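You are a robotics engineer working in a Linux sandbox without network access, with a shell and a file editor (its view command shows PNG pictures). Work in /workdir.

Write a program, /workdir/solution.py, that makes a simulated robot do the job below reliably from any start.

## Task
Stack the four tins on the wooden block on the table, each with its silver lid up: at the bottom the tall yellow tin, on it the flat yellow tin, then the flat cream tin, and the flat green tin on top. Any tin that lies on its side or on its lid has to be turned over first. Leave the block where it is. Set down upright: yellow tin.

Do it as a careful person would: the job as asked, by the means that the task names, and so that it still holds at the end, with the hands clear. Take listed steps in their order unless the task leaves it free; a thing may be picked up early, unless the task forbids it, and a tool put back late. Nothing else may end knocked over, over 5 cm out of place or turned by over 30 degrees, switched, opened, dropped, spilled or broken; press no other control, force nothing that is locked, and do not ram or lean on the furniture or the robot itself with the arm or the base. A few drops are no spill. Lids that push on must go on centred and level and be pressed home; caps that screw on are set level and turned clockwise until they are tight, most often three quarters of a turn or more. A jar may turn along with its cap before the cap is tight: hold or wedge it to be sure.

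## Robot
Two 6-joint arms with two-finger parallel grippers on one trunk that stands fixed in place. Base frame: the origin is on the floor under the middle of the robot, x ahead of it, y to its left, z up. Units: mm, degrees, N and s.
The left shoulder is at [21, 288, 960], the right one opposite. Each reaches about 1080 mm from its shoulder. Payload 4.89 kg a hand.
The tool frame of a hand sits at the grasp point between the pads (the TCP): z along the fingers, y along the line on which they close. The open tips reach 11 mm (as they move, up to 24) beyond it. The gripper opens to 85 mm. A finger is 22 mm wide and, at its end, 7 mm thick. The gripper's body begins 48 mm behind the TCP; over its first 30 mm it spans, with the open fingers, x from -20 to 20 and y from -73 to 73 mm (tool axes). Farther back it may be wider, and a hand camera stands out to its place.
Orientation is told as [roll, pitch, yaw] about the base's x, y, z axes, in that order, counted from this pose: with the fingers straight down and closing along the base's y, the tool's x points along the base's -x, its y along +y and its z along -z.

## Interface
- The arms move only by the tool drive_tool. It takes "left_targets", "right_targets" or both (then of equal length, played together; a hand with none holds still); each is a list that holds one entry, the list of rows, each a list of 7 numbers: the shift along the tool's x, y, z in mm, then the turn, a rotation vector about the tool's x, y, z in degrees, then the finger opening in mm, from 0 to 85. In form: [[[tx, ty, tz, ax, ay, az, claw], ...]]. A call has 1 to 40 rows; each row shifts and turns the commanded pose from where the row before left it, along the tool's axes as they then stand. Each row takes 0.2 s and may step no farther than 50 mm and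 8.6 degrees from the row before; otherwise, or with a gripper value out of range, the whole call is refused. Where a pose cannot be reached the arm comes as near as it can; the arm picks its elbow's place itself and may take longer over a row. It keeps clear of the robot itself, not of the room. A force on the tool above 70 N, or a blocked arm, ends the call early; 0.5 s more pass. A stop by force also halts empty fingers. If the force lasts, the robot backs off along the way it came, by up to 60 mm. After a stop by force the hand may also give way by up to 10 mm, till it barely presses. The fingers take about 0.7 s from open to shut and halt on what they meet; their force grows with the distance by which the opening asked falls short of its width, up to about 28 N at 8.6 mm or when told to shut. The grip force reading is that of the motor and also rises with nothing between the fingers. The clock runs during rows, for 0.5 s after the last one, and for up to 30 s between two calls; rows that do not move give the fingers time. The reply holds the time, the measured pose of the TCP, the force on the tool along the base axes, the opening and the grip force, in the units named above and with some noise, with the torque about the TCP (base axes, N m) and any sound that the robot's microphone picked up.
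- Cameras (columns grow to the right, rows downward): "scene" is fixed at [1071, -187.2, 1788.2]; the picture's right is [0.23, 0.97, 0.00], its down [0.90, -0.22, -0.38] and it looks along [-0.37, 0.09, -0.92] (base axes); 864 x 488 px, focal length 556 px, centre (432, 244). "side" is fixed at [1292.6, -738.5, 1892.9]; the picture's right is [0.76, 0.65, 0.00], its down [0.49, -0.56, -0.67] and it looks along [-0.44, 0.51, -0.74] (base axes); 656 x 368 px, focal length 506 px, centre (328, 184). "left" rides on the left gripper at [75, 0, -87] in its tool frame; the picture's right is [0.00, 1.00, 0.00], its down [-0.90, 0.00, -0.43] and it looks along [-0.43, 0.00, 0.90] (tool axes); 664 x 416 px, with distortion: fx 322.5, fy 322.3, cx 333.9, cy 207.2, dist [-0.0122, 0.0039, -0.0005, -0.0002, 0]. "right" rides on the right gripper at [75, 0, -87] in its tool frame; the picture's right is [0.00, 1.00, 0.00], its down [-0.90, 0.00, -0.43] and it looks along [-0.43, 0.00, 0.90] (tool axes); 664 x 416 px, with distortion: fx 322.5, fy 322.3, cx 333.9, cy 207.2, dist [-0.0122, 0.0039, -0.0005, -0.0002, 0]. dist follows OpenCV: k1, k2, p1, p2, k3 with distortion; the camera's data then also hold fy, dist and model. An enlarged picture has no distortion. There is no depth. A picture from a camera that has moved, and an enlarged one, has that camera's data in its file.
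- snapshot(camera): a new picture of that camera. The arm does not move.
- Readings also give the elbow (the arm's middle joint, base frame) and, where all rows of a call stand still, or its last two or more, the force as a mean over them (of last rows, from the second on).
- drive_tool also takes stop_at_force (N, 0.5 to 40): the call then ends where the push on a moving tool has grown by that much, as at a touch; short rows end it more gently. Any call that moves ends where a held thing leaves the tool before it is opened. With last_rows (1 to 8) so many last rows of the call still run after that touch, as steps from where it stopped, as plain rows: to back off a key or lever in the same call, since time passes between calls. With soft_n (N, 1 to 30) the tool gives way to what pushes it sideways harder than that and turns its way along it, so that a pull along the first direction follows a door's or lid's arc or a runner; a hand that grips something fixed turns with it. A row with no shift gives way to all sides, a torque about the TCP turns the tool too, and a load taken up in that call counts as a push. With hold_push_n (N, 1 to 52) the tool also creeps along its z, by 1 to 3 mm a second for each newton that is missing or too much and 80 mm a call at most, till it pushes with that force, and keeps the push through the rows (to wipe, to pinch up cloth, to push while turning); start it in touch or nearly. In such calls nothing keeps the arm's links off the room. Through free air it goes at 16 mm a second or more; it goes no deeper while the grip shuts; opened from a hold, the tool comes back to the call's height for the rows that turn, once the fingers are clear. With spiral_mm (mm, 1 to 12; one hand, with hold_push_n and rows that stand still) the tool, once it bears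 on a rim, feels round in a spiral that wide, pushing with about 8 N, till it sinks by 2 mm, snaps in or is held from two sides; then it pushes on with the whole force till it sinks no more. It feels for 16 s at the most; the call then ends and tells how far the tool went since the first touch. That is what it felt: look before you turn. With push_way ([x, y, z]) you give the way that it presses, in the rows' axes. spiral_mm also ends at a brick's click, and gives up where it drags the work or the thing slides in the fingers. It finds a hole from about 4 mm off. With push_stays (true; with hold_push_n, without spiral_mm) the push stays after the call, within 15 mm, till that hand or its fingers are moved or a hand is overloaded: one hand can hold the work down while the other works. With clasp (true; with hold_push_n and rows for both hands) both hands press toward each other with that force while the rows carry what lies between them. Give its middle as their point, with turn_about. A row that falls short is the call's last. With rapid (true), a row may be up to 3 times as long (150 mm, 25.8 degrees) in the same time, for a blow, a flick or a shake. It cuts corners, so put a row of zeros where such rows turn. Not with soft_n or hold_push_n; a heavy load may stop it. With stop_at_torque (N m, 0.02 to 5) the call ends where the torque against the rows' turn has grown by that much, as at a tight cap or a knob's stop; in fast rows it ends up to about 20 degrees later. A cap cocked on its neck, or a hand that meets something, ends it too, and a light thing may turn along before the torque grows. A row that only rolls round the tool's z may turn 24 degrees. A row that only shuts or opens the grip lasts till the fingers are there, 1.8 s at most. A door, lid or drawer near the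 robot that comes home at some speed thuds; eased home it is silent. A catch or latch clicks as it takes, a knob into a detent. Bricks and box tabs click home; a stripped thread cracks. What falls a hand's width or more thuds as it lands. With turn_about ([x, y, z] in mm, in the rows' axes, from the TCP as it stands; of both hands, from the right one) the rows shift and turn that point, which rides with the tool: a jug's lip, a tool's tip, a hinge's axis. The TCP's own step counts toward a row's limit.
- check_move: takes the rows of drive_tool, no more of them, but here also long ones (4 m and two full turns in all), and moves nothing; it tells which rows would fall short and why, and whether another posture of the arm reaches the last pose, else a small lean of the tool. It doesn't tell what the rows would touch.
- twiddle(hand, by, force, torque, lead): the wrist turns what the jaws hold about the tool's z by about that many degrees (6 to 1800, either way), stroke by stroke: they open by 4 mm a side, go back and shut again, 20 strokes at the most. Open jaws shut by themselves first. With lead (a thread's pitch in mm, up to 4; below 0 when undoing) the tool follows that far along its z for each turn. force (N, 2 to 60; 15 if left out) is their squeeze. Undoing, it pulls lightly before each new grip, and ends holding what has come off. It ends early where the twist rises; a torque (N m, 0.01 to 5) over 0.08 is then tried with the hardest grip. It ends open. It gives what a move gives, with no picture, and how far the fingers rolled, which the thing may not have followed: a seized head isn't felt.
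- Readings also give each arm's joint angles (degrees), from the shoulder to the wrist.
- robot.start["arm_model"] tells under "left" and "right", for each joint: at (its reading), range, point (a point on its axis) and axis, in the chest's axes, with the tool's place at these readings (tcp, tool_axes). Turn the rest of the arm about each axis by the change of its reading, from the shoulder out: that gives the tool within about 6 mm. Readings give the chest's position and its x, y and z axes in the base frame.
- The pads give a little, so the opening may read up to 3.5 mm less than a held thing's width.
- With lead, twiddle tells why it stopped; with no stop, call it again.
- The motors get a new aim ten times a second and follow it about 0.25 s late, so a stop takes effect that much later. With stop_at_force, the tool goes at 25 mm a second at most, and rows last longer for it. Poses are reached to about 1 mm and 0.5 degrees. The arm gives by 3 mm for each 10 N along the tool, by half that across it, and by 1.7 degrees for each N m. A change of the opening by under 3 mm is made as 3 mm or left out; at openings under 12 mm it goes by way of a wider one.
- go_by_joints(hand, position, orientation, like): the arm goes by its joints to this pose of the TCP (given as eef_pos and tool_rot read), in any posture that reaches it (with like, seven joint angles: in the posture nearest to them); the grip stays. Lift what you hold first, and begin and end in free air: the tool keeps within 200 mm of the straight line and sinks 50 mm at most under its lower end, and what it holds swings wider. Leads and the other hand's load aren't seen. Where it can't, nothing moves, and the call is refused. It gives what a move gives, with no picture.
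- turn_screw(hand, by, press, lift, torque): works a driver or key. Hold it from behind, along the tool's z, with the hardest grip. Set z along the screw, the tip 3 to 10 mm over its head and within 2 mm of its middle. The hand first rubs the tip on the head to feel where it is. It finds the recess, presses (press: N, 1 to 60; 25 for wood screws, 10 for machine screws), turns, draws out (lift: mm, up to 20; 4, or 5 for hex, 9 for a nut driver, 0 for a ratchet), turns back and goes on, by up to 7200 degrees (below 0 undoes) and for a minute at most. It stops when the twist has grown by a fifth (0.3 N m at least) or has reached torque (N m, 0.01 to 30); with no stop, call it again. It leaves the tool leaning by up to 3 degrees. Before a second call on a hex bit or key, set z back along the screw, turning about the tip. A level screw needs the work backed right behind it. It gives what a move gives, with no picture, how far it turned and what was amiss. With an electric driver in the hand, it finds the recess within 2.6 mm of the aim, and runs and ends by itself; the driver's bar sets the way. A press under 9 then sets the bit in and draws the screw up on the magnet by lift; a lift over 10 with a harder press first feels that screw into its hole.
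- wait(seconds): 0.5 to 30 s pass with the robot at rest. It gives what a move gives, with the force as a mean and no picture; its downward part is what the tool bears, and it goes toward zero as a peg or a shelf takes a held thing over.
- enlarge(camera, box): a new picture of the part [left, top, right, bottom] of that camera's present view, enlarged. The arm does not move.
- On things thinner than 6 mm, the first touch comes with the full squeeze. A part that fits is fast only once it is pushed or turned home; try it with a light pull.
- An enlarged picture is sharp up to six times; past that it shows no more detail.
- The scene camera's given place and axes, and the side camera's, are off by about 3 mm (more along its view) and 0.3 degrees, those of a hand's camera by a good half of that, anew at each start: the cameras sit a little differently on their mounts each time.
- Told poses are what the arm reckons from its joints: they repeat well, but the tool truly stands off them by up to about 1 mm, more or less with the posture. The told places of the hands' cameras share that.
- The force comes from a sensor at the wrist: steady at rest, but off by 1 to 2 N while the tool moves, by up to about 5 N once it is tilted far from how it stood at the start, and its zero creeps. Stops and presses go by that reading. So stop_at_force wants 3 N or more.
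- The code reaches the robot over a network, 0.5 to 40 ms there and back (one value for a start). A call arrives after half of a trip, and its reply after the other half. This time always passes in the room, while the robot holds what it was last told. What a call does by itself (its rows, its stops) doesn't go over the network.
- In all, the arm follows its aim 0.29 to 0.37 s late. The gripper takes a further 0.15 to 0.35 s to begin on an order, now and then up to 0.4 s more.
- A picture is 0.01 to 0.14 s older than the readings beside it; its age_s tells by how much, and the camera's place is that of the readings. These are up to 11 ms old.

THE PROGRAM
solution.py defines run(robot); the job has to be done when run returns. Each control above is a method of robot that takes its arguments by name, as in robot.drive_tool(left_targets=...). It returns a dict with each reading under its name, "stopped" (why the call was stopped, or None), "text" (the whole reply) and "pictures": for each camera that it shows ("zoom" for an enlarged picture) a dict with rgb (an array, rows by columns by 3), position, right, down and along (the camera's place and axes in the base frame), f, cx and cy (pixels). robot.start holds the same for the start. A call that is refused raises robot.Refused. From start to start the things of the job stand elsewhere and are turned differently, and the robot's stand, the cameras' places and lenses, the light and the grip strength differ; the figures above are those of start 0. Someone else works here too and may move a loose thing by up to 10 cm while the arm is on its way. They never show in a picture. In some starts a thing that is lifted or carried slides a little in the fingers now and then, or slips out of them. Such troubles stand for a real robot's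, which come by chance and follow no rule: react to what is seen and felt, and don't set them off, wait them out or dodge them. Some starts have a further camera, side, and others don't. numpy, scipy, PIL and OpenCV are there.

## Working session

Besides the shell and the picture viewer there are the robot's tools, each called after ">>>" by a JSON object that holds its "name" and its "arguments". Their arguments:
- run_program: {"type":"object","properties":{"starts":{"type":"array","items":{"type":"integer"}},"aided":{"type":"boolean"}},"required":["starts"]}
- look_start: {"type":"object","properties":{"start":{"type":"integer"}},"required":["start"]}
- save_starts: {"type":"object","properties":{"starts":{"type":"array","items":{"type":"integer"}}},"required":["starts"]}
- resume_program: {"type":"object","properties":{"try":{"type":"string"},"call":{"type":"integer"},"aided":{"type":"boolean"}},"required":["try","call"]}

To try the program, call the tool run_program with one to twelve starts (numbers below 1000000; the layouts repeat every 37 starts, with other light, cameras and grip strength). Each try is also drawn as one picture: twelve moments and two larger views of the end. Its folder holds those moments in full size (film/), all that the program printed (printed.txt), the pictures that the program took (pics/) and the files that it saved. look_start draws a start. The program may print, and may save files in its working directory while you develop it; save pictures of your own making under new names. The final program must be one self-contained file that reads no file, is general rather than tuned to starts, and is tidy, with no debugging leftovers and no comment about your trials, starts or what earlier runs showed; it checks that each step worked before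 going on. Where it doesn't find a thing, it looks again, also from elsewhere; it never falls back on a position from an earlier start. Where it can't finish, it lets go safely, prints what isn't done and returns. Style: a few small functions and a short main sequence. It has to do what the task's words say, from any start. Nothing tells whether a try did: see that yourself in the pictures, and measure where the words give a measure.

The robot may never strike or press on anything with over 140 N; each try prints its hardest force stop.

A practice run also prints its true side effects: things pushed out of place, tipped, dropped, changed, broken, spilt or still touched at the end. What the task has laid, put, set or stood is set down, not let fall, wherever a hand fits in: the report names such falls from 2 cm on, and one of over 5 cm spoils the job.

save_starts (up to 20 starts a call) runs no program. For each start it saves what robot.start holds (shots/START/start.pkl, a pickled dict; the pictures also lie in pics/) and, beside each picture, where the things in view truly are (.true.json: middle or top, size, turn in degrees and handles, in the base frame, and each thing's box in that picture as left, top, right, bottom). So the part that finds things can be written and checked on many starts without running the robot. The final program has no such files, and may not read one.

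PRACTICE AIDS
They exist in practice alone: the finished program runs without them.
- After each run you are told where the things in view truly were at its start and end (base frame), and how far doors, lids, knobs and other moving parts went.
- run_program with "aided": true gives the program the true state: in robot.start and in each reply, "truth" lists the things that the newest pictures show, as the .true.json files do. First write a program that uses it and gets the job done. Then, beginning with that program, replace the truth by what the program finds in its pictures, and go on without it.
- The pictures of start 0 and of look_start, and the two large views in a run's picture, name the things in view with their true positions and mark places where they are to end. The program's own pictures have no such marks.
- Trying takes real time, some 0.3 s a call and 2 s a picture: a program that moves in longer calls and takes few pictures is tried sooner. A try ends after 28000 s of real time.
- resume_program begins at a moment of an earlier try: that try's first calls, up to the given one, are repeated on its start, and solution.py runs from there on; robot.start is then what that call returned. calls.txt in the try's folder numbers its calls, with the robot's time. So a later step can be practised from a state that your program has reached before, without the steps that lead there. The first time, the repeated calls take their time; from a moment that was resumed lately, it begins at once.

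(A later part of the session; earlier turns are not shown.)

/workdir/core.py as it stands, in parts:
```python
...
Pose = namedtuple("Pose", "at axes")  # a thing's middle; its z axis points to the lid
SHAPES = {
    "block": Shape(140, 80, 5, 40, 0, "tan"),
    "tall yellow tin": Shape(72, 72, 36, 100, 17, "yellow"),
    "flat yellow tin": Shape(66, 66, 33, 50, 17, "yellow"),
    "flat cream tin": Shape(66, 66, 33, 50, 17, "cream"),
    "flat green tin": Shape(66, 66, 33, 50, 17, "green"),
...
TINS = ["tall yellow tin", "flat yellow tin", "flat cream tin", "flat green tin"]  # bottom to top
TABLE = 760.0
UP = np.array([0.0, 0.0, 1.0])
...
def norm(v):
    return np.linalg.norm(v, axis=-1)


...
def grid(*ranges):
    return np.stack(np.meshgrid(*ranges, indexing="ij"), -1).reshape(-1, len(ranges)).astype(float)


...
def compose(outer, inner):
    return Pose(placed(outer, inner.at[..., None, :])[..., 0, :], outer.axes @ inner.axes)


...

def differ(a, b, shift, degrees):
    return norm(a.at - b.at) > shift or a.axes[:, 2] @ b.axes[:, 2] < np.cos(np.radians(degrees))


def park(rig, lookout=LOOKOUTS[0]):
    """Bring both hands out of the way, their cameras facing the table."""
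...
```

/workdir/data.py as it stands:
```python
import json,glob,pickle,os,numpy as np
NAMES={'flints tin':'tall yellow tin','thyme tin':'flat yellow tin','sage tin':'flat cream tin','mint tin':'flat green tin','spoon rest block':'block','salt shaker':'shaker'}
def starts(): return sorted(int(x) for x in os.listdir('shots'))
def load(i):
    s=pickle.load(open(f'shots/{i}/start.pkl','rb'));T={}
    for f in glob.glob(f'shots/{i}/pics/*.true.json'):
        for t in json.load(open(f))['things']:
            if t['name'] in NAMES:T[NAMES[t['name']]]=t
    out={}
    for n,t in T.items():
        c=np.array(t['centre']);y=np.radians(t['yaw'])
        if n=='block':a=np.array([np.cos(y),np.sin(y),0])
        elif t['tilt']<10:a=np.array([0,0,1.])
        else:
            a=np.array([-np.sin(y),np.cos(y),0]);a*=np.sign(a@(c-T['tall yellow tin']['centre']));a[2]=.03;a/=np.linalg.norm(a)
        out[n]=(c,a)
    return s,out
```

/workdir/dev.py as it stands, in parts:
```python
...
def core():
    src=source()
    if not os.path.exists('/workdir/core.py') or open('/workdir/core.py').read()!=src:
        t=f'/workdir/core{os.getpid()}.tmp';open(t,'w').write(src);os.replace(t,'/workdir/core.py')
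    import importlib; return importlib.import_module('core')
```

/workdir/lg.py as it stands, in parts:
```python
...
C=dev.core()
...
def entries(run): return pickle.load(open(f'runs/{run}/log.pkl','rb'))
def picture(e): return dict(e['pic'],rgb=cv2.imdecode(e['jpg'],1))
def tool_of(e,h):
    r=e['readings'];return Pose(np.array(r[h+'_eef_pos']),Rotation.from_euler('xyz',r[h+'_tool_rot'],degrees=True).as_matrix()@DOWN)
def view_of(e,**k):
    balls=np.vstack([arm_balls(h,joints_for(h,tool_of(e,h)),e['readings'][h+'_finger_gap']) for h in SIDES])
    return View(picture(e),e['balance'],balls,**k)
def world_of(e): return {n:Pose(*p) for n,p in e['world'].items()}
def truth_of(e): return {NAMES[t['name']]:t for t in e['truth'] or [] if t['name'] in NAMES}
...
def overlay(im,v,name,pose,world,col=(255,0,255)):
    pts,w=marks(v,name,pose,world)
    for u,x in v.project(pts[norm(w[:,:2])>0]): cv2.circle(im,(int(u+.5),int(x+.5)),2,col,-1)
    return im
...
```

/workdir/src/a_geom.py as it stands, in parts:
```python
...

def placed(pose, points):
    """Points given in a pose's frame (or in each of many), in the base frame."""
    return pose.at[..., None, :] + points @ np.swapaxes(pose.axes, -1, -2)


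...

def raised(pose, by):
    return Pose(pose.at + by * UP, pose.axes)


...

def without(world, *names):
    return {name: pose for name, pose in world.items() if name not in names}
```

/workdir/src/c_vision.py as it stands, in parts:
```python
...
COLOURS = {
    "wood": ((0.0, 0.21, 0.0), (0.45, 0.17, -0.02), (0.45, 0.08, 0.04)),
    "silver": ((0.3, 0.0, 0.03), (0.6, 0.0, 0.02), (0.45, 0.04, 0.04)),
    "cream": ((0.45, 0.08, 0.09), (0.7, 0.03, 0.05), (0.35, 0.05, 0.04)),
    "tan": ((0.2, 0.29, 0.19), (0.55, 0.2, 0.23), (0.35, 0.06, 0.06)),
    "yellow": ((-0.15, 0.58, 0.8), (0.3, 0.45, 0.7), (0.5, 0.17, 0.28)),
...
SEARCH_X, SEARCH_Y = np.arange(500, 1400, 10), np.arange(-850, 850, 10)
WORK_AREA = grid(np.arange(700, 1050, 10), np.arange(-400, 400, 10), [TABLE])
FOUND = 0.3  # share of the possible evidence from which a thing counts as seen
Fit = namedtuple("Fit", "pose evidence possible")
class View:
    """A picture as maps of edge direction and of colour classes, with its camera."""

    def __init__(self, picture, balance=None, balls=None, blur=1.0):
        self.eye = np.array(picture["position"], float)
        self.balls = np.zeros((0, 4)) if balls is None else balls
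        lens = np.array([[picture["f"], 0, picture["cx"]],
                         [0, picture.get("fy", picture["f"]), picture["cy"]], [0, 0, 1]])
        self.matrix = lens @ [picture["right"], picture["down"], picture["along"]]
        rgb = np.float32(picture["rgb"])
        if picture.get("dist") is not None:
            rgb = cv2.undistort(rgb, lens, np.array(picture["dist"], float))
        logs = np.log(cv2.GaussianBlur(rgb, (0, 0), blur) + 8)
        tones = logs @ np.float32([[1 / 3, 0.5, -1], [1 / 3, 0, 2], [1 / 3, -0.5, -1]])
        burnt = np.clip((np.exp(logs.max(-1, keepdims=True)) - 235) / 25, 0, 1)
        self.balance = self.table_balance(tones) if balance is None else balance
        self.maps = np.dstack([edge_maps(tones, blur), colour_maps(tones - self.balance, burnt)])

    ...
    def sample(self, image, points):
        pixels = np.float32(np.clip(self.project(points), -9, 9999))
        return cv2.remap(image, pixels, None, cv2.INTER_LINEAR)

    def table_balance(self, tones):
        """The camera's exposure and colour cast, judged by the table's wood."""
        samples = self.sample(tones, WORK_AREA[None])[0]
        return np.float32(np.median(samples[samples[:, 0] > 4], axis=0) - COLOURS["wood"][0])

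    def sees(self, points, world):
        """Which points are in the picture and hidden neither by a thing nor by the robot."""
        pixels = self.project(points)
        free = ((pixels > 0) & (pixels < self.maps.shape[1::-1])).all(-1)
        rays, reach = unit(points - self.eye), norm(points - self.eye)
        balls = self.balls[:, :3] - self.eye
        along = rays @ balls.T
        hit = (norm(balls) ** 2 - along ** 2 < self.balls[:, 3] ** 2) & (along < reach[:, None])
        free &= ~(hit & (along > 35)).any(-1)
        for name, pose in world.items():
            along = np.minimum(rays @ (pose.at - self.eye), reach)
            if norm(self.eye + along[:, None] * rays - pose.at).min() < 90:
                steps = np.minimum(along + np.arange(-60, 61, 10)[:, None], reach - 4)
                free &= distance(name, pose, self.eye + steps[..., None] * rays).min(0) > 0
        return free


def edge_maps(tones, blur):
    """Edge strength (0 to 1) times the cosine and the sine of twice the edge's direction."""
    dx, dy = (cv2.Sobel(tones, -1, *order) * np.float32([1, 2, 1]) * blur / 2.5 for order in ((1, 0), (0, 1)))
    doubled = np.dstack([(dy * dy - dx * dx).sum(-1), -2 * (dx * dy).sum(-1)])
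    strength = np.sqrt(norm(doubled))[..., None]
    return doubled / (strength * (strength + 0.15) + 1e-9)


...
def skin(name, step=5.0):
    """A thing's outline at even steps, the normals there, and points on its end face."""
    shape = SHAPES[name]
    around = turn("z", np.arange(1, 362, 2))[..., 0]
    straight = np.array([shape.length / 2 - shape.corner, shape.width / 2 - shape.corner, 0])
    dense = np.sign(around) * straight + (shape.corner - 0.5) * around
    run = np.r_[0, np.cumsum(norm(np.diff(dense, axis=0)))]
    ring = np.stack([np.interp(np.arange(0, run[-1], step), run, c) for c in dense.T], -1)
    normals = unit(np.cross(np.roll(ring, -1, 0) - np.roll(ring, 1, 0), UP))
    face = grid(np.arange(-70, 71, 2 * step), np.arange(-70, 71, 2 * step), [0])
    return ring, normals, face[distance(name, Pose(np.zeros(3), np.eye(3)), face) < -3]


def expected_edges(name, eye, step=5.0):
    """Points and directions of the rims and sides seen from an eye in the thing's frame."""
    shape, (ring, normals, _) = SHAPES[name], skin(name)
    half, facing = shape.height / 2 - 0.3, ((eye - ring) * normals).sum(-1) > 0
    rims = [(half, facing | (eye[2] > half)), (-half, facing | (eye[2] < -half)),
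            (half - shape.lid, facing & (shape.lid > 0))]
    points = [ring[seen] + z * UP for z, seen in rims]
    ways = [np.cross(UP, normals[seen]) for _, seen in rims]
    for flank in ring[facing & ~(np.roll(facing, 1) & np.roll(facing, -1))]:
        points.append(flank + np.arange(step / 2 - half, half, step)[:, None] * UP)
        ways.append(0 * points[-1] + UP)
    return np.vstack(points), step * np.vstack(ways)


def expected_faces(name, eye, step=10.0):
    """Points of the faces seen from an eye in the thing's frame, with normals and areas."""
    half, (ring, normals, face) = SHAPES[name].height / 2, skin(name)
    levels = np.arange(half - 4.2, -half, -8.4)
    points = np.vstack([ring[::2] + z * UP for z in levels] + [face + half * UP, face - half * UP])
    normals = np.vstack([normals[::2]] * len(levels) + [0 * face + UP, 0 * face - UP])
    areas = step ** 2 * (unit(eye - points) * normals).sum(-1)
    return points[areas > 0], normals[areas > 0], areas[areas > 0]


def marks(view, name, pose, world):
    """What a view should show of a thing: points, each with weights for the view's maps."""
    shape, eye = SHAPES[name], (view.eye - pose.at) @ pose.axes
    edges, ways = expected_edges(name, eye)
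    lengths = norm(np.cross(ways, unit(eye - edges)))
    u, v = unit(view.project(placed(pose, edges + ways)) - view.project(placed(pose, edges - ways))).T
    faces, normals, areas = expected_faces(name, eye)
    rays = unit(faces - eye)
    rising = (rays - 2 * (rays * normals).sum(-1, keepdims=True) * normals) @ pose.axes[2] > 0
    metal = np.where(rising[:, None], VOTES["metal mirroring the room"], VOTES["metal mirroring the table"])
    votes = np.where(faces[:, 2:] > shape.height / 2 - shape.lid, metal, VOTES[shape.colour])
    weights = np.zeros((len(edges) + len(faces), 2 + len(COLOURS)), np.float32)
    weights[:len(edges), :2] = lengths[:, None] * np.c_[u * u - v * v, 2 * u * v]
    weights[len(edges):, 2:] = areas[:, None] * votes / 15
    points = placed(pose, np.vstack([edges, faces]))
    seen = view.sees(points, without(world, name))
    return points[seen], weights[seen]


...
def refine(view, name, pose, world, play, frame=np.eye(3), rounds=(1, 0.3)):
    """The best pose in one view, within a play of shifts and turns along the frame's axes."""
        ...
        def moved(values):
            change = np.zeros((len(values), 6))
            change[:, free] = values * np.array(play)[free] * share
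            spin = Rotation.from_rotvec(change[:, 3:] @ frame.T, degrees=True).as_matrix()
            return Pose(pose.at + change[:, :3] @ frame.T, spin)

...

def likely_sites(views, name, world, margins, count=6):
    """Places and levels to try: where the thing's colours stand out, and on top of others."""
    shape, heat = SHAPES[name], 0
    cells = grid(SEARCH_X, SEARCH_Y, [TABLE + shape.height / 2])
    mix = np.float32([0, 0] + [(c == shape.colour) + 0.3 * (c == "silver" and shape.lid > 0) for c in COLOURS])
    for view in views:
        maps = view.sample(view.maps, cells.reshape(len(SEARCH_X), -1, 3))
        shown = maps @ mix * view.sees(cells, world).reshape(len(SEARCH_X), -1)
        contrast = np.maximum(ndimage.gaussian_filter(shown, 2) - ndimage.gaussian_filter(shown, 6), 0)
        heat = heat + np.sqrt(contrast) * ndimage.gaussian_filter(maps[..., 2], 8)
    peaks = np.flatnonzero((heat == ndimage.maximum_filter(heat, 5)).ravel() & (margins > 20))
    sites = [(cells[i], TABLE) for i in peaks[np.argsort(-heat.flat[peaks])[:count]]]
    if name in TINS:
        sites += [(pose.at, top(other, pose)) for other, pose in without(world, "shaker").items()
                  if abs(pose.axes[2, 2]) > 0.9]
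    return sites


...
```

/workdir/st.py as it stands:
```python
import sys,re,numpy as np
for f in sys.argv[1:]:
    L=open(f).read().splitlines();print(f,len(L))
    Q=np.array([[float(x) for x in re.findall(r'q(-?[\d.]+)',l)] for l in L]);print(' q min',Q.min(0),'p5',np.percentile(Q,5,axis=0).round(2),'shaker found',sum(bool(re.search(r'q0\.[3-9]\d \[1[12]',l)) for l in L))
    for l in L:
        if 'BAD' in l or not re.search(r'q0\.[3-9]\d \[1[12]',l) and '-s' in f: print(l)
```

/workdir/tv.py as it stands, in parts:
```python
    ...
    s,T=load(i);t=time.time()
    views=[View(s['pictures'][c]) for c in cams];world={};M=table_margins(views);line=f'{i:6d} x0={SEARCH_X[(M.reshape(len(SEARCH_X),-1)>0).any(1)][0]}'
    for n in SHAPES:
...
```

View /workdir/v/a.png

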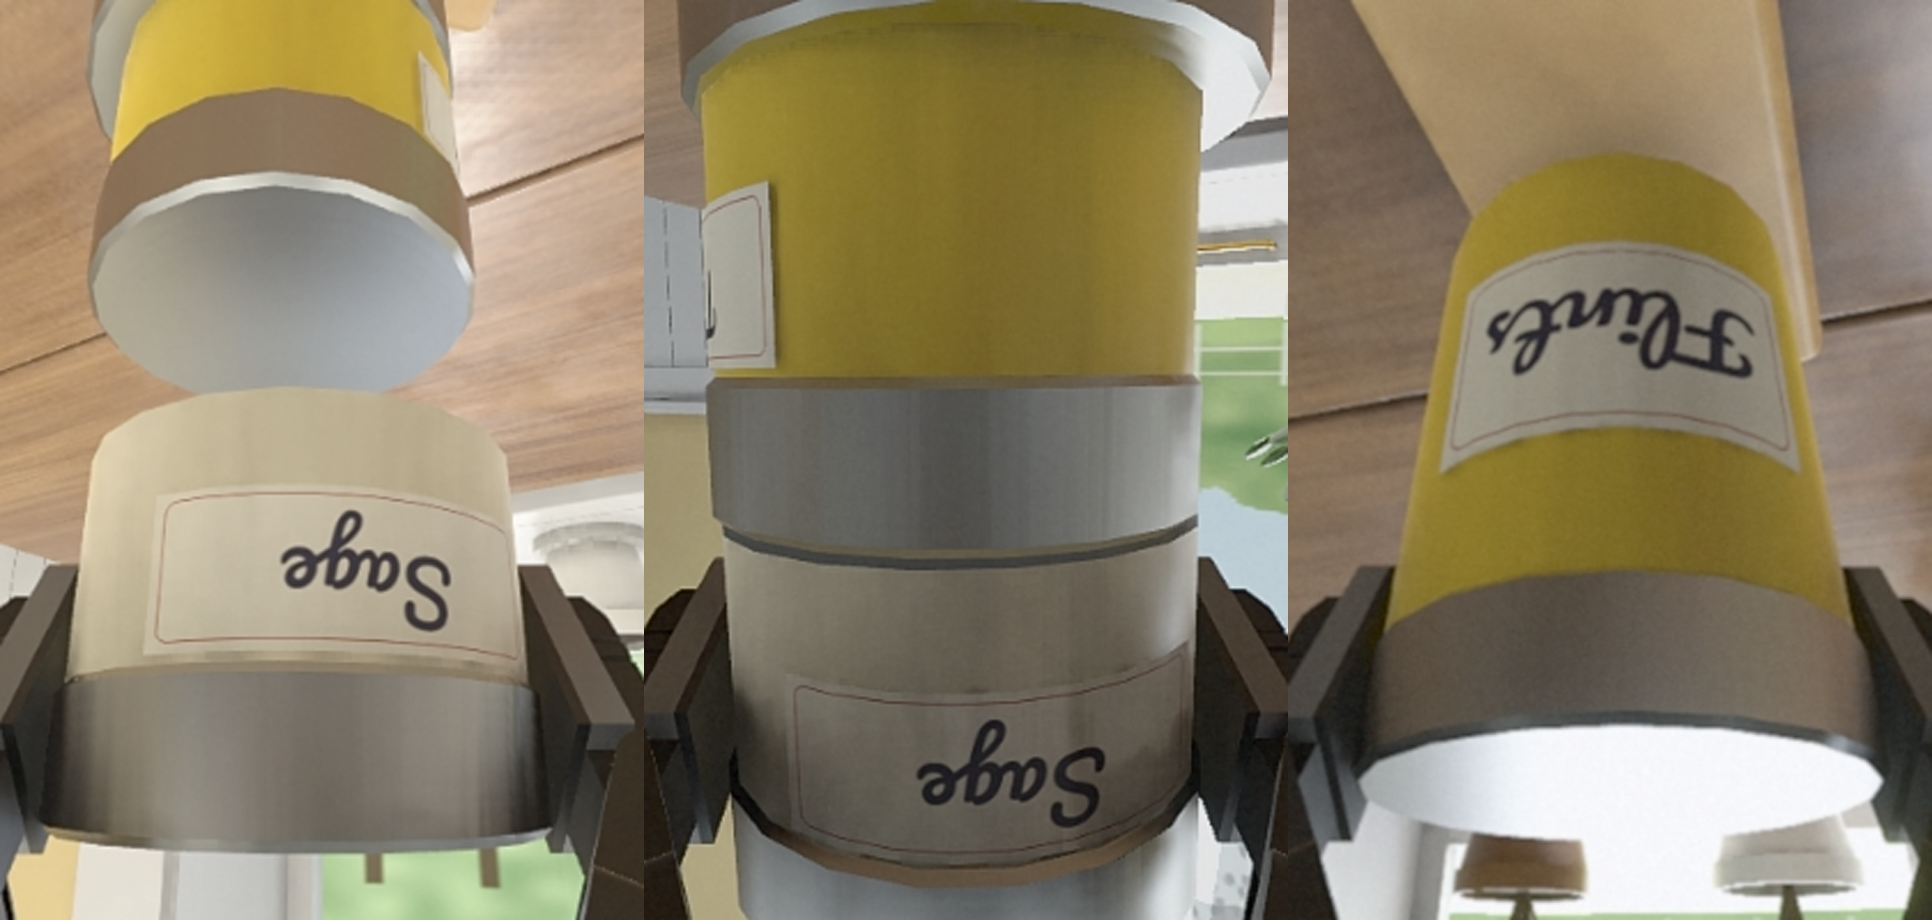

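View /workdir/v/b.png

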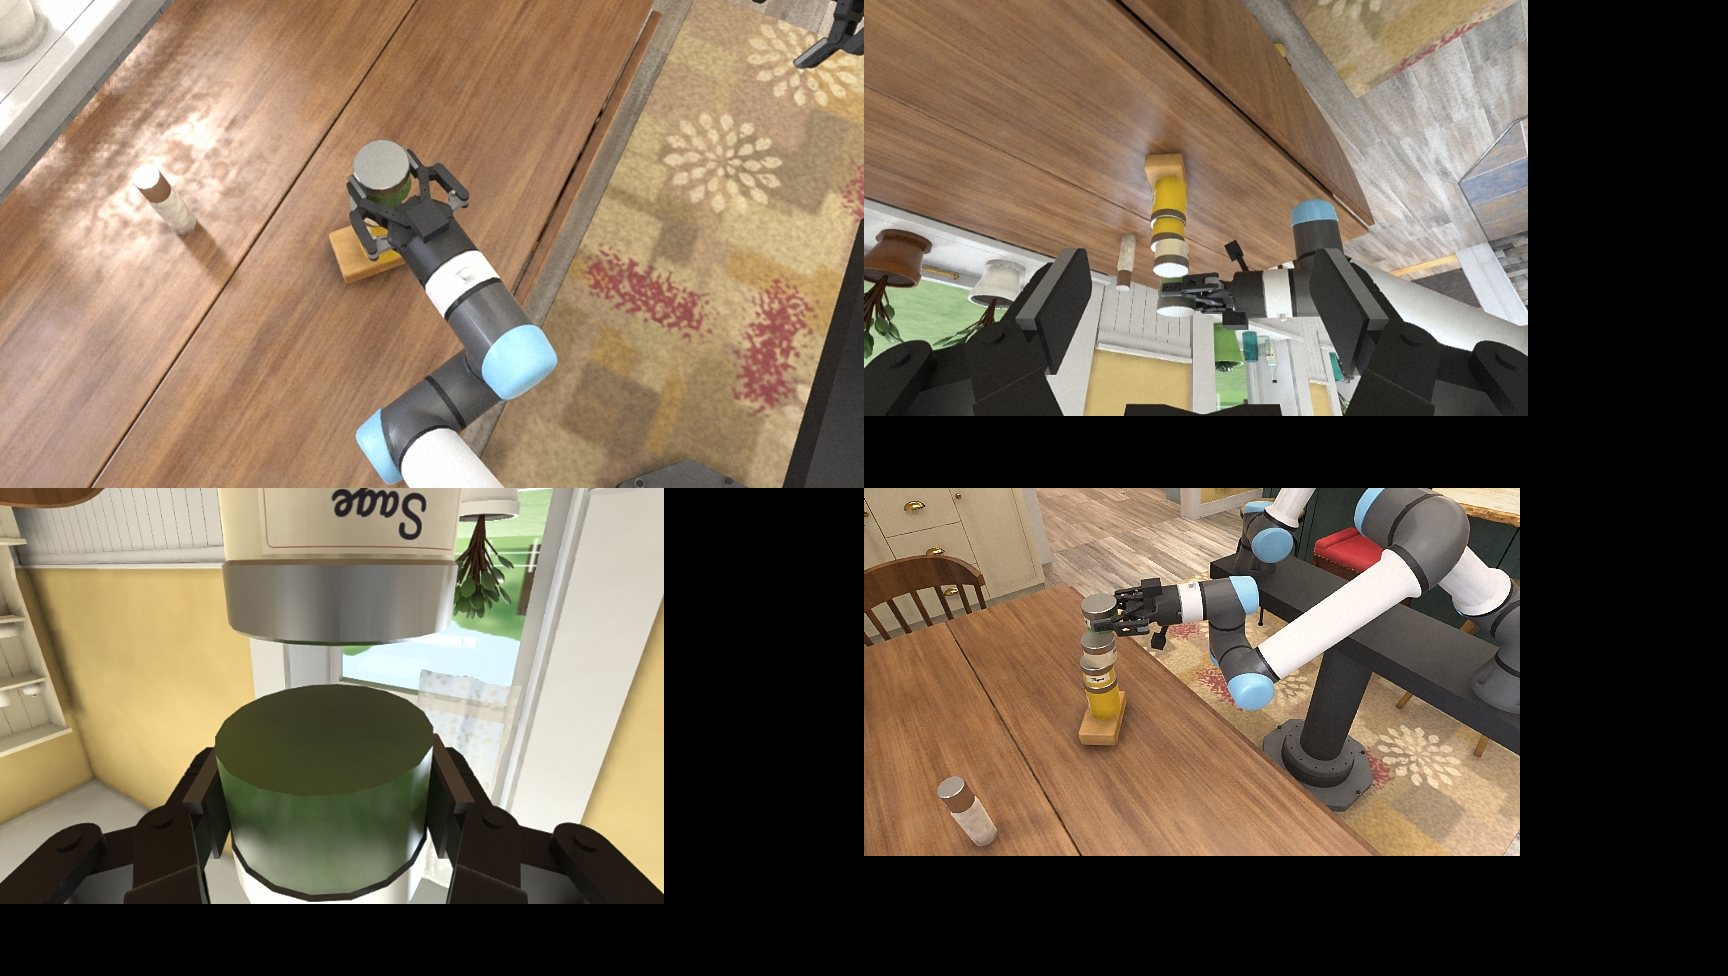

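```bash
cd /workdir && cp -r src src_v1 && python3 - <<'E'
s=open('src/c_vision.py').read()
s=s.replace('''WORK_AREA = grid(np.arange(700, 1050, 10), np.arange(-400, 400, 10), [TABLE])
''','')
s=s.replace('''    def __init__(self, picture, balance=None, balls=None, blur=1.0):
        self.eye = np.array(picture["position"], float)
        self.balls = np.zeros((0, 4)) if balls is None else balls
''','''    def __init__(self, picture, balls, world, balance=None, blur=1.0):
        self.eye, self.balls, self.size = np.array(picture["position"], float), balls, picture["rgb"].shape[1::-1]
''')
s=s.replace('''        self.balance = self.table_balance(tones) if balance is None else balance
''','''        self.balance = self.table_balance(tones, world, balance)
''')
a=s.index('    def table_balance');b=s.index('    def sees')
s=s[:a]+'''    def table_balance(self, tones, world, last):
        """The picture's exposure and colour cast, judged by the table's wood where it shows."""
        rays = grid(*(np.arange(4, size, 10) for size in self.size), [1]) @ np.linalg.inv(self.matrix).T
        points = self.eye + rays * (TABLE - self.eye[2]) / np.minimum(rays[:, 2:], -1e-3)
        points = points[(np.abs(points[:, :2] - [900, 0]) < [220, 420]).all(1)]
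        if len(points) < 150 or (seen := self.sees(points, world)).sum() < 100:
            return np.float32([4.7, 0, 0]) if last is None else last
        return np.float32(np.median(self.sample(tones, points[None, seen])[0], axis=0) - COLOURS["wood"][0])

'''+s[b:]
s=s.replace("(pixels < self.maps.shape[1::-1])","(pixels < self.size)")
s=s.replace('''    return doubled / (strength * (strength + 0.15) + 1e-9)''','''    nearby = cv2.dilate(strength, np.ones((P["dil"], P["dil"])))[..., None]
    return doubled / (strength * (nearby + P["soft"]) + 1e-9)''')
a=s.index('def expected_edges');b=s.index('def expected_faces')
s=s[:a]+'''P = dict(dil=1, soft=0.15, waist=1.3, lid=17, top=0.6, colour=15)


def expected_edges(name, eye, step=5.0):
    """Points and directions of the rims and sides seen from an eye in the thing's frame."""
    shape, (ring, normals, _) = SHAPES[name], skin(name)
    half, facing = shape.height / 2, ((eye - ring) * normals).sum(-1) > 0
    lid = P["lid"] if name in TINS else shape.lid
    waist = ring - P["waist"] * (name in TINS) * normals
    rims = [(ring + (half - P["top"]) * UP, facing | (eye[2] > half)), (waist - half * UP, facing | (eye[2] < -half)),
            (ring + (half - lid) * UP, facing & (shape.lid > 0))]
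    points = [rim[seen] for rim, seen in rims]
    ways = [np.cross(UP, normals[seen]) for _, seen in rims]
    levels = np.arange(step / 2 - half, half, step)[:, None]
    for flank in np.flatnonzero(facing & ~(np.roll(facing, 1) & np.roll(facing, -1))):
        points.append(np.where(levels > half - lid, ring[flank], waist[flank]) + levels * UP)
        ways.append(0 * levels + UP)
    return np.vstack(points), step * np.vstack(ways)


'''+s[b:]
s=s.replace("areas[:, None] * votes / 15",'areas[:, None] * votes / P["colour"]').replace("(shape.corner - 0.5) * around","(shape.corner - 0.2) * around")
open('src/c_vision.py','w').write(s)
s=open('lg.py').read().replace("View(picture(e),e['balance'],balls,**k)","View(picture(e),balls,world_of(e),e['balance'],**k)");open('lg.py','w').write(s)
E
cat > bh.py <<'E'
from lg import *
import glob,os
def cases(runs):
    out=[]
    for run in runs:
        for e in entries(run):
            if 'check_hold' not in e['where'] or not e['truth']: continue
            h,name,p=e['held'];T=truth_of(e)
            if name not in T: continue
            tool=tool_of(e,h);est=compose(tool,Pose(*p));t=T[name]
            if abs(Pose(*p).axes[1,2])>.5: continue
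            a=np.arange(-40,40,.25);R=Rotation.from_rotvec(a[:,None]*tool.axes[:,1],degrees=True).as_matrix()@est.axes
            err=np.abs(np.degrees(np.arccos(R[:,2,2].clip(-1,1)))-t['tilt']);k=np.argmin(err+np.abs(a)*.01)
            if err[k]>3: continue
            w={n:(Pose(np.array(T[n]['centre']),q.axes) if n in T else q) for n,q in world_of(e).items()}
            w[name]=true=Pose(np.array(t['centre']),R[k]);e['world']={n:tuple(q) for n,q in w.items()}
            out.append((run,e,name,tool,true,t['tilt']))
    return out
def tilt(p): return np.degrees(np.arccos(np.clip(p.axes[2,2],-1,1)))
if __name__=='__main__':
    K=cases(['008_start2','008_start3','008_start4','008_start5']);print(len(K))
    K=K[::2]
    C.P.update(dil=5,colour=1e4)
    V=[view_of(k[1]) for k in K]
    def score():
        r=[]
        for (run,e,name,tool,true,tt),v in zip(K,V):
            f=refine(v,name,true,world_of(e),(4,4,4,0,4,0),tool.axes,(1,.3));r.append([f.evidence/f.possible,*((f.pose.at-true.at)@tool.axes),tilt(f.pose)-tt,name[0]=='t'])
        r=np.array(r);return f'q flat {r[r[:,5]==0,0].mean():.3f} tall {r[r[:,5]==1,0].mean():.3f} mean {r[:,1:5].mean(0)} sd {r[:,1:5].std(0)}'
    for k,vals in dict(waist=[0.6,1,1.3,1.6,2],lid=[15,16,17,18,19,20],top=[0,.5,1,1.5]).items():
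        o=C.P[k]
        for x in vals: C.P[k]=x;print(k,x,score(),flush=True)
        C.P[k]=o
E
export OMP_NUM_THREADS=1; time python3 bh.py
```

```text
165
waist 0.6 q flat 0.541 tall 0.582 mean [ 1.2 -0.9 -1.  -0.1] sd [1.8 1.6 2.4 2.2]
waist 1 q flat 0.536 tall 0.587 mean [ 1.5 -0.9 -1.5 -0.3] sd [2.  1.7 2.4 2.2]
waist 1.3 q flat 0.528 tall 0.585 mean [ 1.9 -0.8 -1.8 -0.1] sd [2.  1.6 2.4 2.1]
waist 1.6 q flat 0.511 tall 0.578 mean [ 2.  -0.9 -1.9  0.1] sd [1.9 1.8 2.3 2.1]
waist 2 q flat 0.486 tall 0.548 mean [ 2.  -0.9 -1.8  0.1] sd [2.1 1.7 2.3 2. ]
lid 15 q flat 0.494 tall 0.555 mean [ 1.6 -0.9 -1.1  0.3] sd [2.1 1.8 2.4 2.2]
lid 16 q flat 0.516 tall 0.614 mean [ 1.8 -0.9 -1.4 -0.1] sd [2.  1.7 2.3 2.2]
lid 17 q flat 0.528 tall 0.585 mean [ 1.9 -0.8 -1.8 -0.1] sd [2.  1.6 2.4 2.1]
lid 18 q flat 0.521 tall 0.615 mean [ 1.7 -0.8 -1.6  0.2] sd [2.  1.7 2.1 2.3]
lid 19 q flat 0.515 tall 0.552 mean [ 1.7 -0.9 -1.8  0.1] sd [2.  1.6 2.2 2.2]
lid 20 q flat 0.509 tall 0.525 mean [ 1.6 -0.7 -2.   0.1] sd [2.2 1.7 2.3 2.2]
top 0 q flat 0.524 tall 0.617 mean [ 1.8 -0.8 -1.5 -0.1] sd [2.  1.7 2.4 2.2]
top 0.5 q flat 0.526 tall 0.592 mean [ 1.9 -0.9 -1.7 -0.1] sd [2.  1.7 2.3 2.1]
top 1 q flat 0.527 tall 0.588 mean [ 1.9 -0.8 -1.9  0. ] sd [2.1 1.6 2.3 2.1]
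top 1.5 q flat 0.524 tall 0.606 mean [ 1.9 -0.9 -2.  -0. ] sd [2.  1.7 2.2 2.2]
real	0m54.777s
user	0m54.060s
sys	0m0.875s
```

```bash
cd /workdir && sed -i 's/(shape.corner - 0.2) \* around/(shape.corner - 0.4) * around/' src/c_vision.py && cat > bh2.py <<'E'
from bh import *
import itertools
K=cases(['008_start2','008_start3','008_start4','008_start5'])[::2]
rng=np.random.default_rng(0)
J=[(rng.uniform(-1,1,3)*[18,0,18],rng.uniform(-12,12)) for k in K]
part=int(sys.argv[1])
for i,(dil,soft,blur,colour) in enumerate(itertools.product([1,7],[.15,.4],[1,2],[15,60])):
    if i%2!=part: continue
    C.P.update(dil=dil,soft=soft,colour=colour,waist=.8,lid=17,top=.5)
    r=[];bad=[]
    for (run,e,name,tool,true,tt),(d,a) in zip(K,J):
        v=view_of(e,blur=blur);w=world_of(e)
        p=Pose(true.at+tool.axes@d,Rotation.from_rotvec(a*tool.axes[:,1],degrees=True).as_matrix()@true.axes)
        f=refine(v,name,p,w,(25,4,25,0,20,0),tool.axes,(1,.6,.3,.1))
        g=refine(v,name,true,w,(4,4,4,0,4,0),tool.axes,(1,.3))
        r.append([norm(f.pose.at-true.at),abs(tilt(f.pose)-tt),norm(g.pose.at-true.at),abs(tilt(g.pose)-tt),f.evidence/g.evidence])
    r=np.array(r);b=(r[:,0]>7)|(r[:,1]>6)
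    print(dil,soft,blur,colour,'bad',b.sum(),'of them really better',(r[b,4]>1.03).sum(),'max ratio %.2f'%r[:,4].max(),'median',np.median(r[:,:4],0),'p90',np.percentile(r[:,:4],90,axis=0),flush=True)
E
export OMP_NUM_THREADS=1; python3 -c "import dev;dev.core()"; (python3 bh2.py 0 > o1.txt & python3 bh2.py 1 > o2.txt; wait); cat o1.txt o2.txt
```

```text
1 0.15 1 15 bad 20 of them really better 6 max ratio 3.25 median [4.9 0.8 3.9 0.9] p90 [ 7.4 12.   5.8  5. ]
1 0.15 2 15 bad 24 of them really better 6 max ratio 3.24 median [4.6 1.1 3.9 0.9] p90 [10.6 12.4  5.3  5.1]
1 0.4 1 15 bad 25 of them really better 7 max ratio 3.73 median [4.8 1.2 3.9 0.8] p90 [ 9.1 11.9  5.9  5. ]
1 0.4 2 15 bad 23 of them really better 6 max ratio 3.56 median [4.9 1.  3.9 0.9] p90 [10.4 11.9  5.4  5.1]
7 0.15 1 15 bad 27 of them really better 9 max ratio 3.67 median [4.8 1.  3.7 0.9] p90 [ 8.4 17.9  5.7  3.9]
7 0.15 2 15 bad 26 of them really better 7 max ratio 3.74 median [5.3 1.1 3.9 0.9] p90 [11.2 13.5  5.6  5.1]
7 0.4 1 15 bad 29 of them really better 8 max ratio 4.44 median [5.2 1.3 3.7 0.9] p90 [15.2 16.2  5.7  4.6]
7 0.4 2 15 bad 30 of them really better 7 max ratio 4.20 median [5.4 1.5 3.8 0.9] p90 [13.9 17.2  5.7  5. ]
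1 0.15 1 60 bad 16 of them really better 4 max ratio 1.96 median [5.1 0.6 4.1 0.7] p90 [6.5 6.9 5.7 4.7]
1 0.15 2 60 bad 18 of them really better 4 max ratio 2.83 median [4.5 1.  3.9 0.9] p90 [ 6.1 11.4  5.6  5. ]
1 0.4 1 60 bad 17 of them really better 4 max ratio 3.04 median [5.2 0.7 4.4 0.6] p90 [7.1 7.8 5.9 5. ]
1 0.4 2 60 bad 18 of them really better 4 max ratio 2.52 median [4.9 0.9 4.1 0.9] p90 [6.3 8.3 5.9 5. ]
7 0.15 1 60 bad 14 of them really better 7 max ratio 2.56 median [5.1 0.8 3.9 0.7] p90 [9.8 7.3 5.8 2.8]
7 0.15 2 60 bad 17 of them really better 6 max ratio 2.24 median [5.  0.8 4.  0.8] p90 [8.9 8.2 5.8 4.9]
7 0.4 1 60 bad 16 of them really better 6 max ratio 2.38 median [4.9 0.8 4.3 0.7] p90 [6.8 9.1 5.8 3.3]
7 0.4 2 60 bad 20 of them really better 6 max ratio 2.32 median [5.2 0.8 4.1 0.8] p90 [ 6.8 11.1  5.8  5. ]
```

```bash
cd /workdir && cat > bh3.py <<'E'
from bh import *
K=cases(['008_start2','008_start3','008_start4','008_start5'])[::2]
rng=np.random.default_rng(0)
J=[(rng.uniform(-1,1,3)*[18,0,18],rng.uniform(-12,12)) for k in K]
C.P.update(dil=7,soft=.15,colour=60,waist=.8,lid=17,top=.5)
ims=[];G={}
for (run,e,name,tool,true,tt),(d,a) in zip(K,J):
    v=view_of(e);w=world_of(e)
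    p=Pose(true.at+tool.axes@d,Rotation.from_rotvec(a*tool.axes[:,1],degrees=True).as_matrix()@true.axes)
    f=refine(v,name,p,w,(25,4,25,0,20,0),tool.axes,(1,.6,.3,.1))
    g=refine(v,name,true,w,(6,4,6,0,5,0),tool.axes,(1,.3))
    if norm(f.pose.at-true.at)>7 or abs(tilt(f.pose)-tt)>6:
        im=overlay(overlay(bgr(e),v,name,f.pose,w),v,name,g.pose,w,(255,255,0))[:,150:520].copy()
        cv2.putText(im,f"{run[-1]} {e['n']} {f.evidence:.0f}/{g.evidence:.0f} t{tilt(f.pose):.0f}/{tt}",(3,20),0,.6,(0,0,255),2);ims.append(im)
    else: G.setdefault((run,e['cam']),[]).append((f.pose.at-true.at)@tool.axes)
for k,x in G.items(): print(k,len(x),np.mean(x,0),np.std(x,0))
ims+=[0*ims[0]]*(-len(ims)%5)
cv2.imwrite('v/a.png',np.vstack([np.hstack(ims[i:i+5]) for i in range(0,len(ims),5)]))
E
python3 bh3.py
```

```text
('008_start2', 'left') 12 [1.2 0.7 1.9] [1.4 1.  0.7]
('008_start2', 'right') 4 [ 0.8  0.4 -2.6] [0.3 0.4 1.2]
('008_start3', 'right') 4 [ 0.6  0.6 -2.2] [0.3 0.2 1.5]
('008_start3', 'left') 2 [ 3.7  0.7 -2.9] [0.1 0.2 0. ]
('008_start4', 'left') 30 [ 2.9 -2.3 -4. ] [0.5 0.4 0.6]
('008_start4', 'right') 4 [1.3 1.9 1.7] [0.7 0.4 0.1]
('008_start5', 'right') 8 [-0.3 -0.9  0. ] [0.4 0.6 0.6]
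('008_start5', 'left') 5 [ 4.3  1.4 -3.8] [0.9 0.2 0.9]
```

View /workdir/v/a.png

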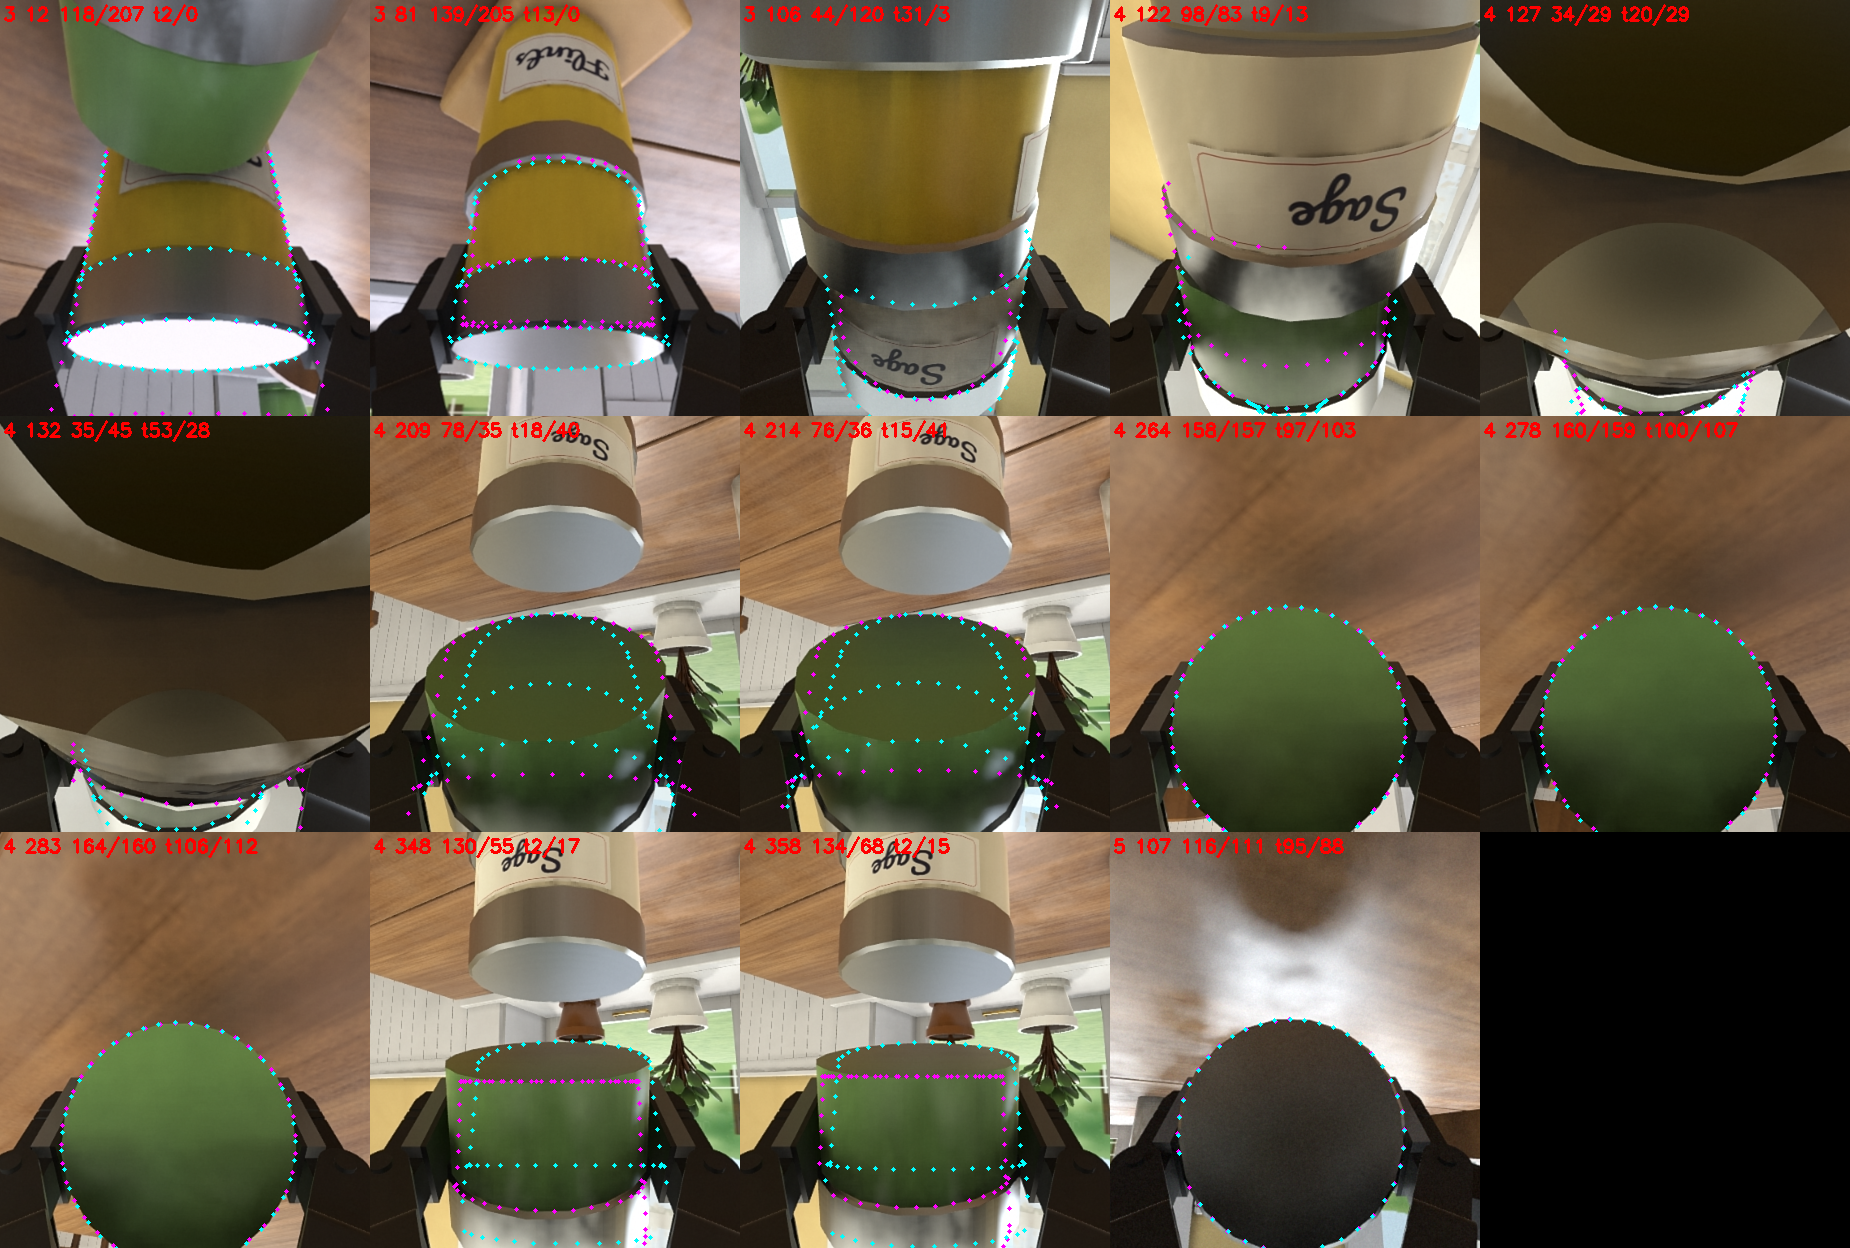

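```bash
cd /workdir && python3 - <<'E'
s=open('src/a_geom.py').read()
s=s.replace('''def without(''','''def differ(a, b, shift, degrees):
    return norm(a.at - b.at) > shift or a.axes[:, 2] @ b.axes[:, 2] < np.cos(np.radians(degrees))


def without(''')
s=s.replace('''def raised(''','''def one_of(poses, index):
    return Pose(poses.at[index], poses.axes[index])


def raised(''')
s=s.replace('''def placed(''','''def spun(degrees):
    """Rotation matrices from rotation vectors."""
    return Rotation.from_rotvec(degrees, degrees=True).as_matrix()


def angle_between(a, b):
    return np.degrees(np.arccos(np.clip(((a * b).sum((-1, -2)) - 1) / 2, -1, 1)))


def placed(''')
open('src/a_geom.py','w').write(s)

s=open('src/c_vision.py').read()
s=s.replace('P = dict(dil=1, soft=0.15, waist=1.3, lid=17, top=0.6, colour=15)\n\n\n','')
s=s.replace('np.ones((P["dil"], P["dil"]))','np.ones((5, 5))').replace('P["soft"]','0.15')
s=s.replace('''    lid = P["lid"] if name in TINS else shape.lid
    waist = ring - P["waist"] * (name in TINS) * normals
''','''    waist = ring - 0.8 * (name in TINS) * normals
''').replace('(half - P["top"])','(half - 0.5)').replace('(half - lid)','(half - shape.lid)').replace('> half - lid,','> half - shape.lid,')
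s=s.replace('votes / P["colour"]','votes * min(norm(eye) / 450, 1) / 15')
s=s.replace('''            spin = Rotation.from_rotvec(change[:, 3:] @ frame.T, degrees=True).as_matrix()
            return Pose(pose.at + change[:, :3] @ frame.T, spin)''','''            return Pose(pose.at + change[:, :3] @ frame.T, spun(change[:, 3:] @ frame.T))''')
s=s.replace("def __init__(self, picture, balls, world, balance=None, blur=1.0):","def __init__(self, picture, balls, world, balance=None):").replace("(0, 0), blur) + 8","(0, 0), 1) + 8").replace("edge_maps(tones, blur)","edge_maps(tones)").replace("* blur / 2.5","/ 2.5")
s=s.replace('''def likely_sites(''','''def follow_slide(view, name, pose, world, frame):
    """The pose of a tin between pads that close along the frame's y; it may have slid or swung."""
    guesses = [Pose(pose.at - drop * UP, spun(angle * frame[:, 1]) @ pose.axes)
               for drop, angle in grid([0, 18], [-18, -6, 6, 18])]
    fits = [refine(view, name, guess, world, (22, 0, 22, 0, 8, 0), frame, (1, 0.5)) for guess in guesses]
    best = refine(view, name, max(fits, key=lambda fit: fit.evidence).pose, world, (3, 1, 3, 0, 3, 0), frame)
    same = refine(view, name, pose, world, (1, 1, 1, 0, 1, 0), frame, (1,))
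    return best.pose if best.evidence > 1.15 * max(same.evidence, 0) + 10 else pose


def likely_sites(''')
open('src/c_vision.py','w').write(s)
s=open('tv.py').read().replace("View(s['pictures'][c])","View(s['pictures'][c],np.zeros((0,4)),{})");open('tv.py','w').write(s)
E
cat > bh4.py <<'E'
from bh import *
import time
K=cases(sys.argv[1:])
K=[k for k in K if not (k[0]=='008_start4' and 85<k[1]['n']<230 or k[0]=='008_start4' and k[1]['n']>255 or k[0]=='008_start3' and k[1]['n']>100)]
rng=np.random.default_rng(0);ims=[];false=0;t0=time.time()
for (run,e,name,tool,true,tt) in K:
    v=view_of(e);w=world_of(e)
    g=refine(v,name,true,w,(6,4,6,0,3,0),tool.axes,(1,.3)).pose
    o=follow_slide(v,name,g,w,tool.axes)
    if differ(o,g,1,1): false+=1;print('false',run,e['n'],o.at-g.at,tilt(o),tt)
    d=UP*rng.uniform(3,35)+rng.normal(0,3,3);d-=tool.axes[:,1]*(d@tool.axes[:,1])
    p=Pose(g.at+d,spun(rng.uniform(-15,15)*tool.axes[:,1])@g.axes)
    f=follow_slide(v,name,p,w,tool.axes)
    if differ(f,g,4,5):
        im=overlay(overlay(bgr(e),v,name,f,w),v,name,g,w,(255,255,0))[:,150:520].copy()
        cv2.putText(im,f"{run[-1]} {e['n']} d{norm(f.at-g.at):.0f} t{tilt(f):.0f}/{tt}",(3,20),0,.6,(0,0,255),2);ims.append(im)
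print(len(K),'false',false,'missed',len(ims),(time.time()-t0)/len(K))
ims+=[0*ims[0]]*(-len(ims)%5)
cv2.imwrite('v/a.png',np.vstack([np.hstack(ims[i:i+5]) for i in range(0,len(ims),5)]))
E
export OMP_NUM_THREADS=1; python3 -c "import dev;dev.core()"; (python3 tv.py scene,side > o1.txt 2>&1 & python3 bh4.py 008_start2 008_start3 008_start4 008_start5; wait); python3 st.py o1.txt
```

```text
false 008_start2 183 [ 0.7 -0.6  0.8] 84.03516124739505 88
false 008_start4 41 [ 0.7 -2.3 -0.5] 2.9519003798085843 4
90 false 2 missed 7 0.6523442453808255
o1.txt 80
 q min [0.46 0.31 0.52 0.43 0.41 0.14] p5 [0.72 0.48 0.56 0.49 0.56 0.18] shaker found 68
```

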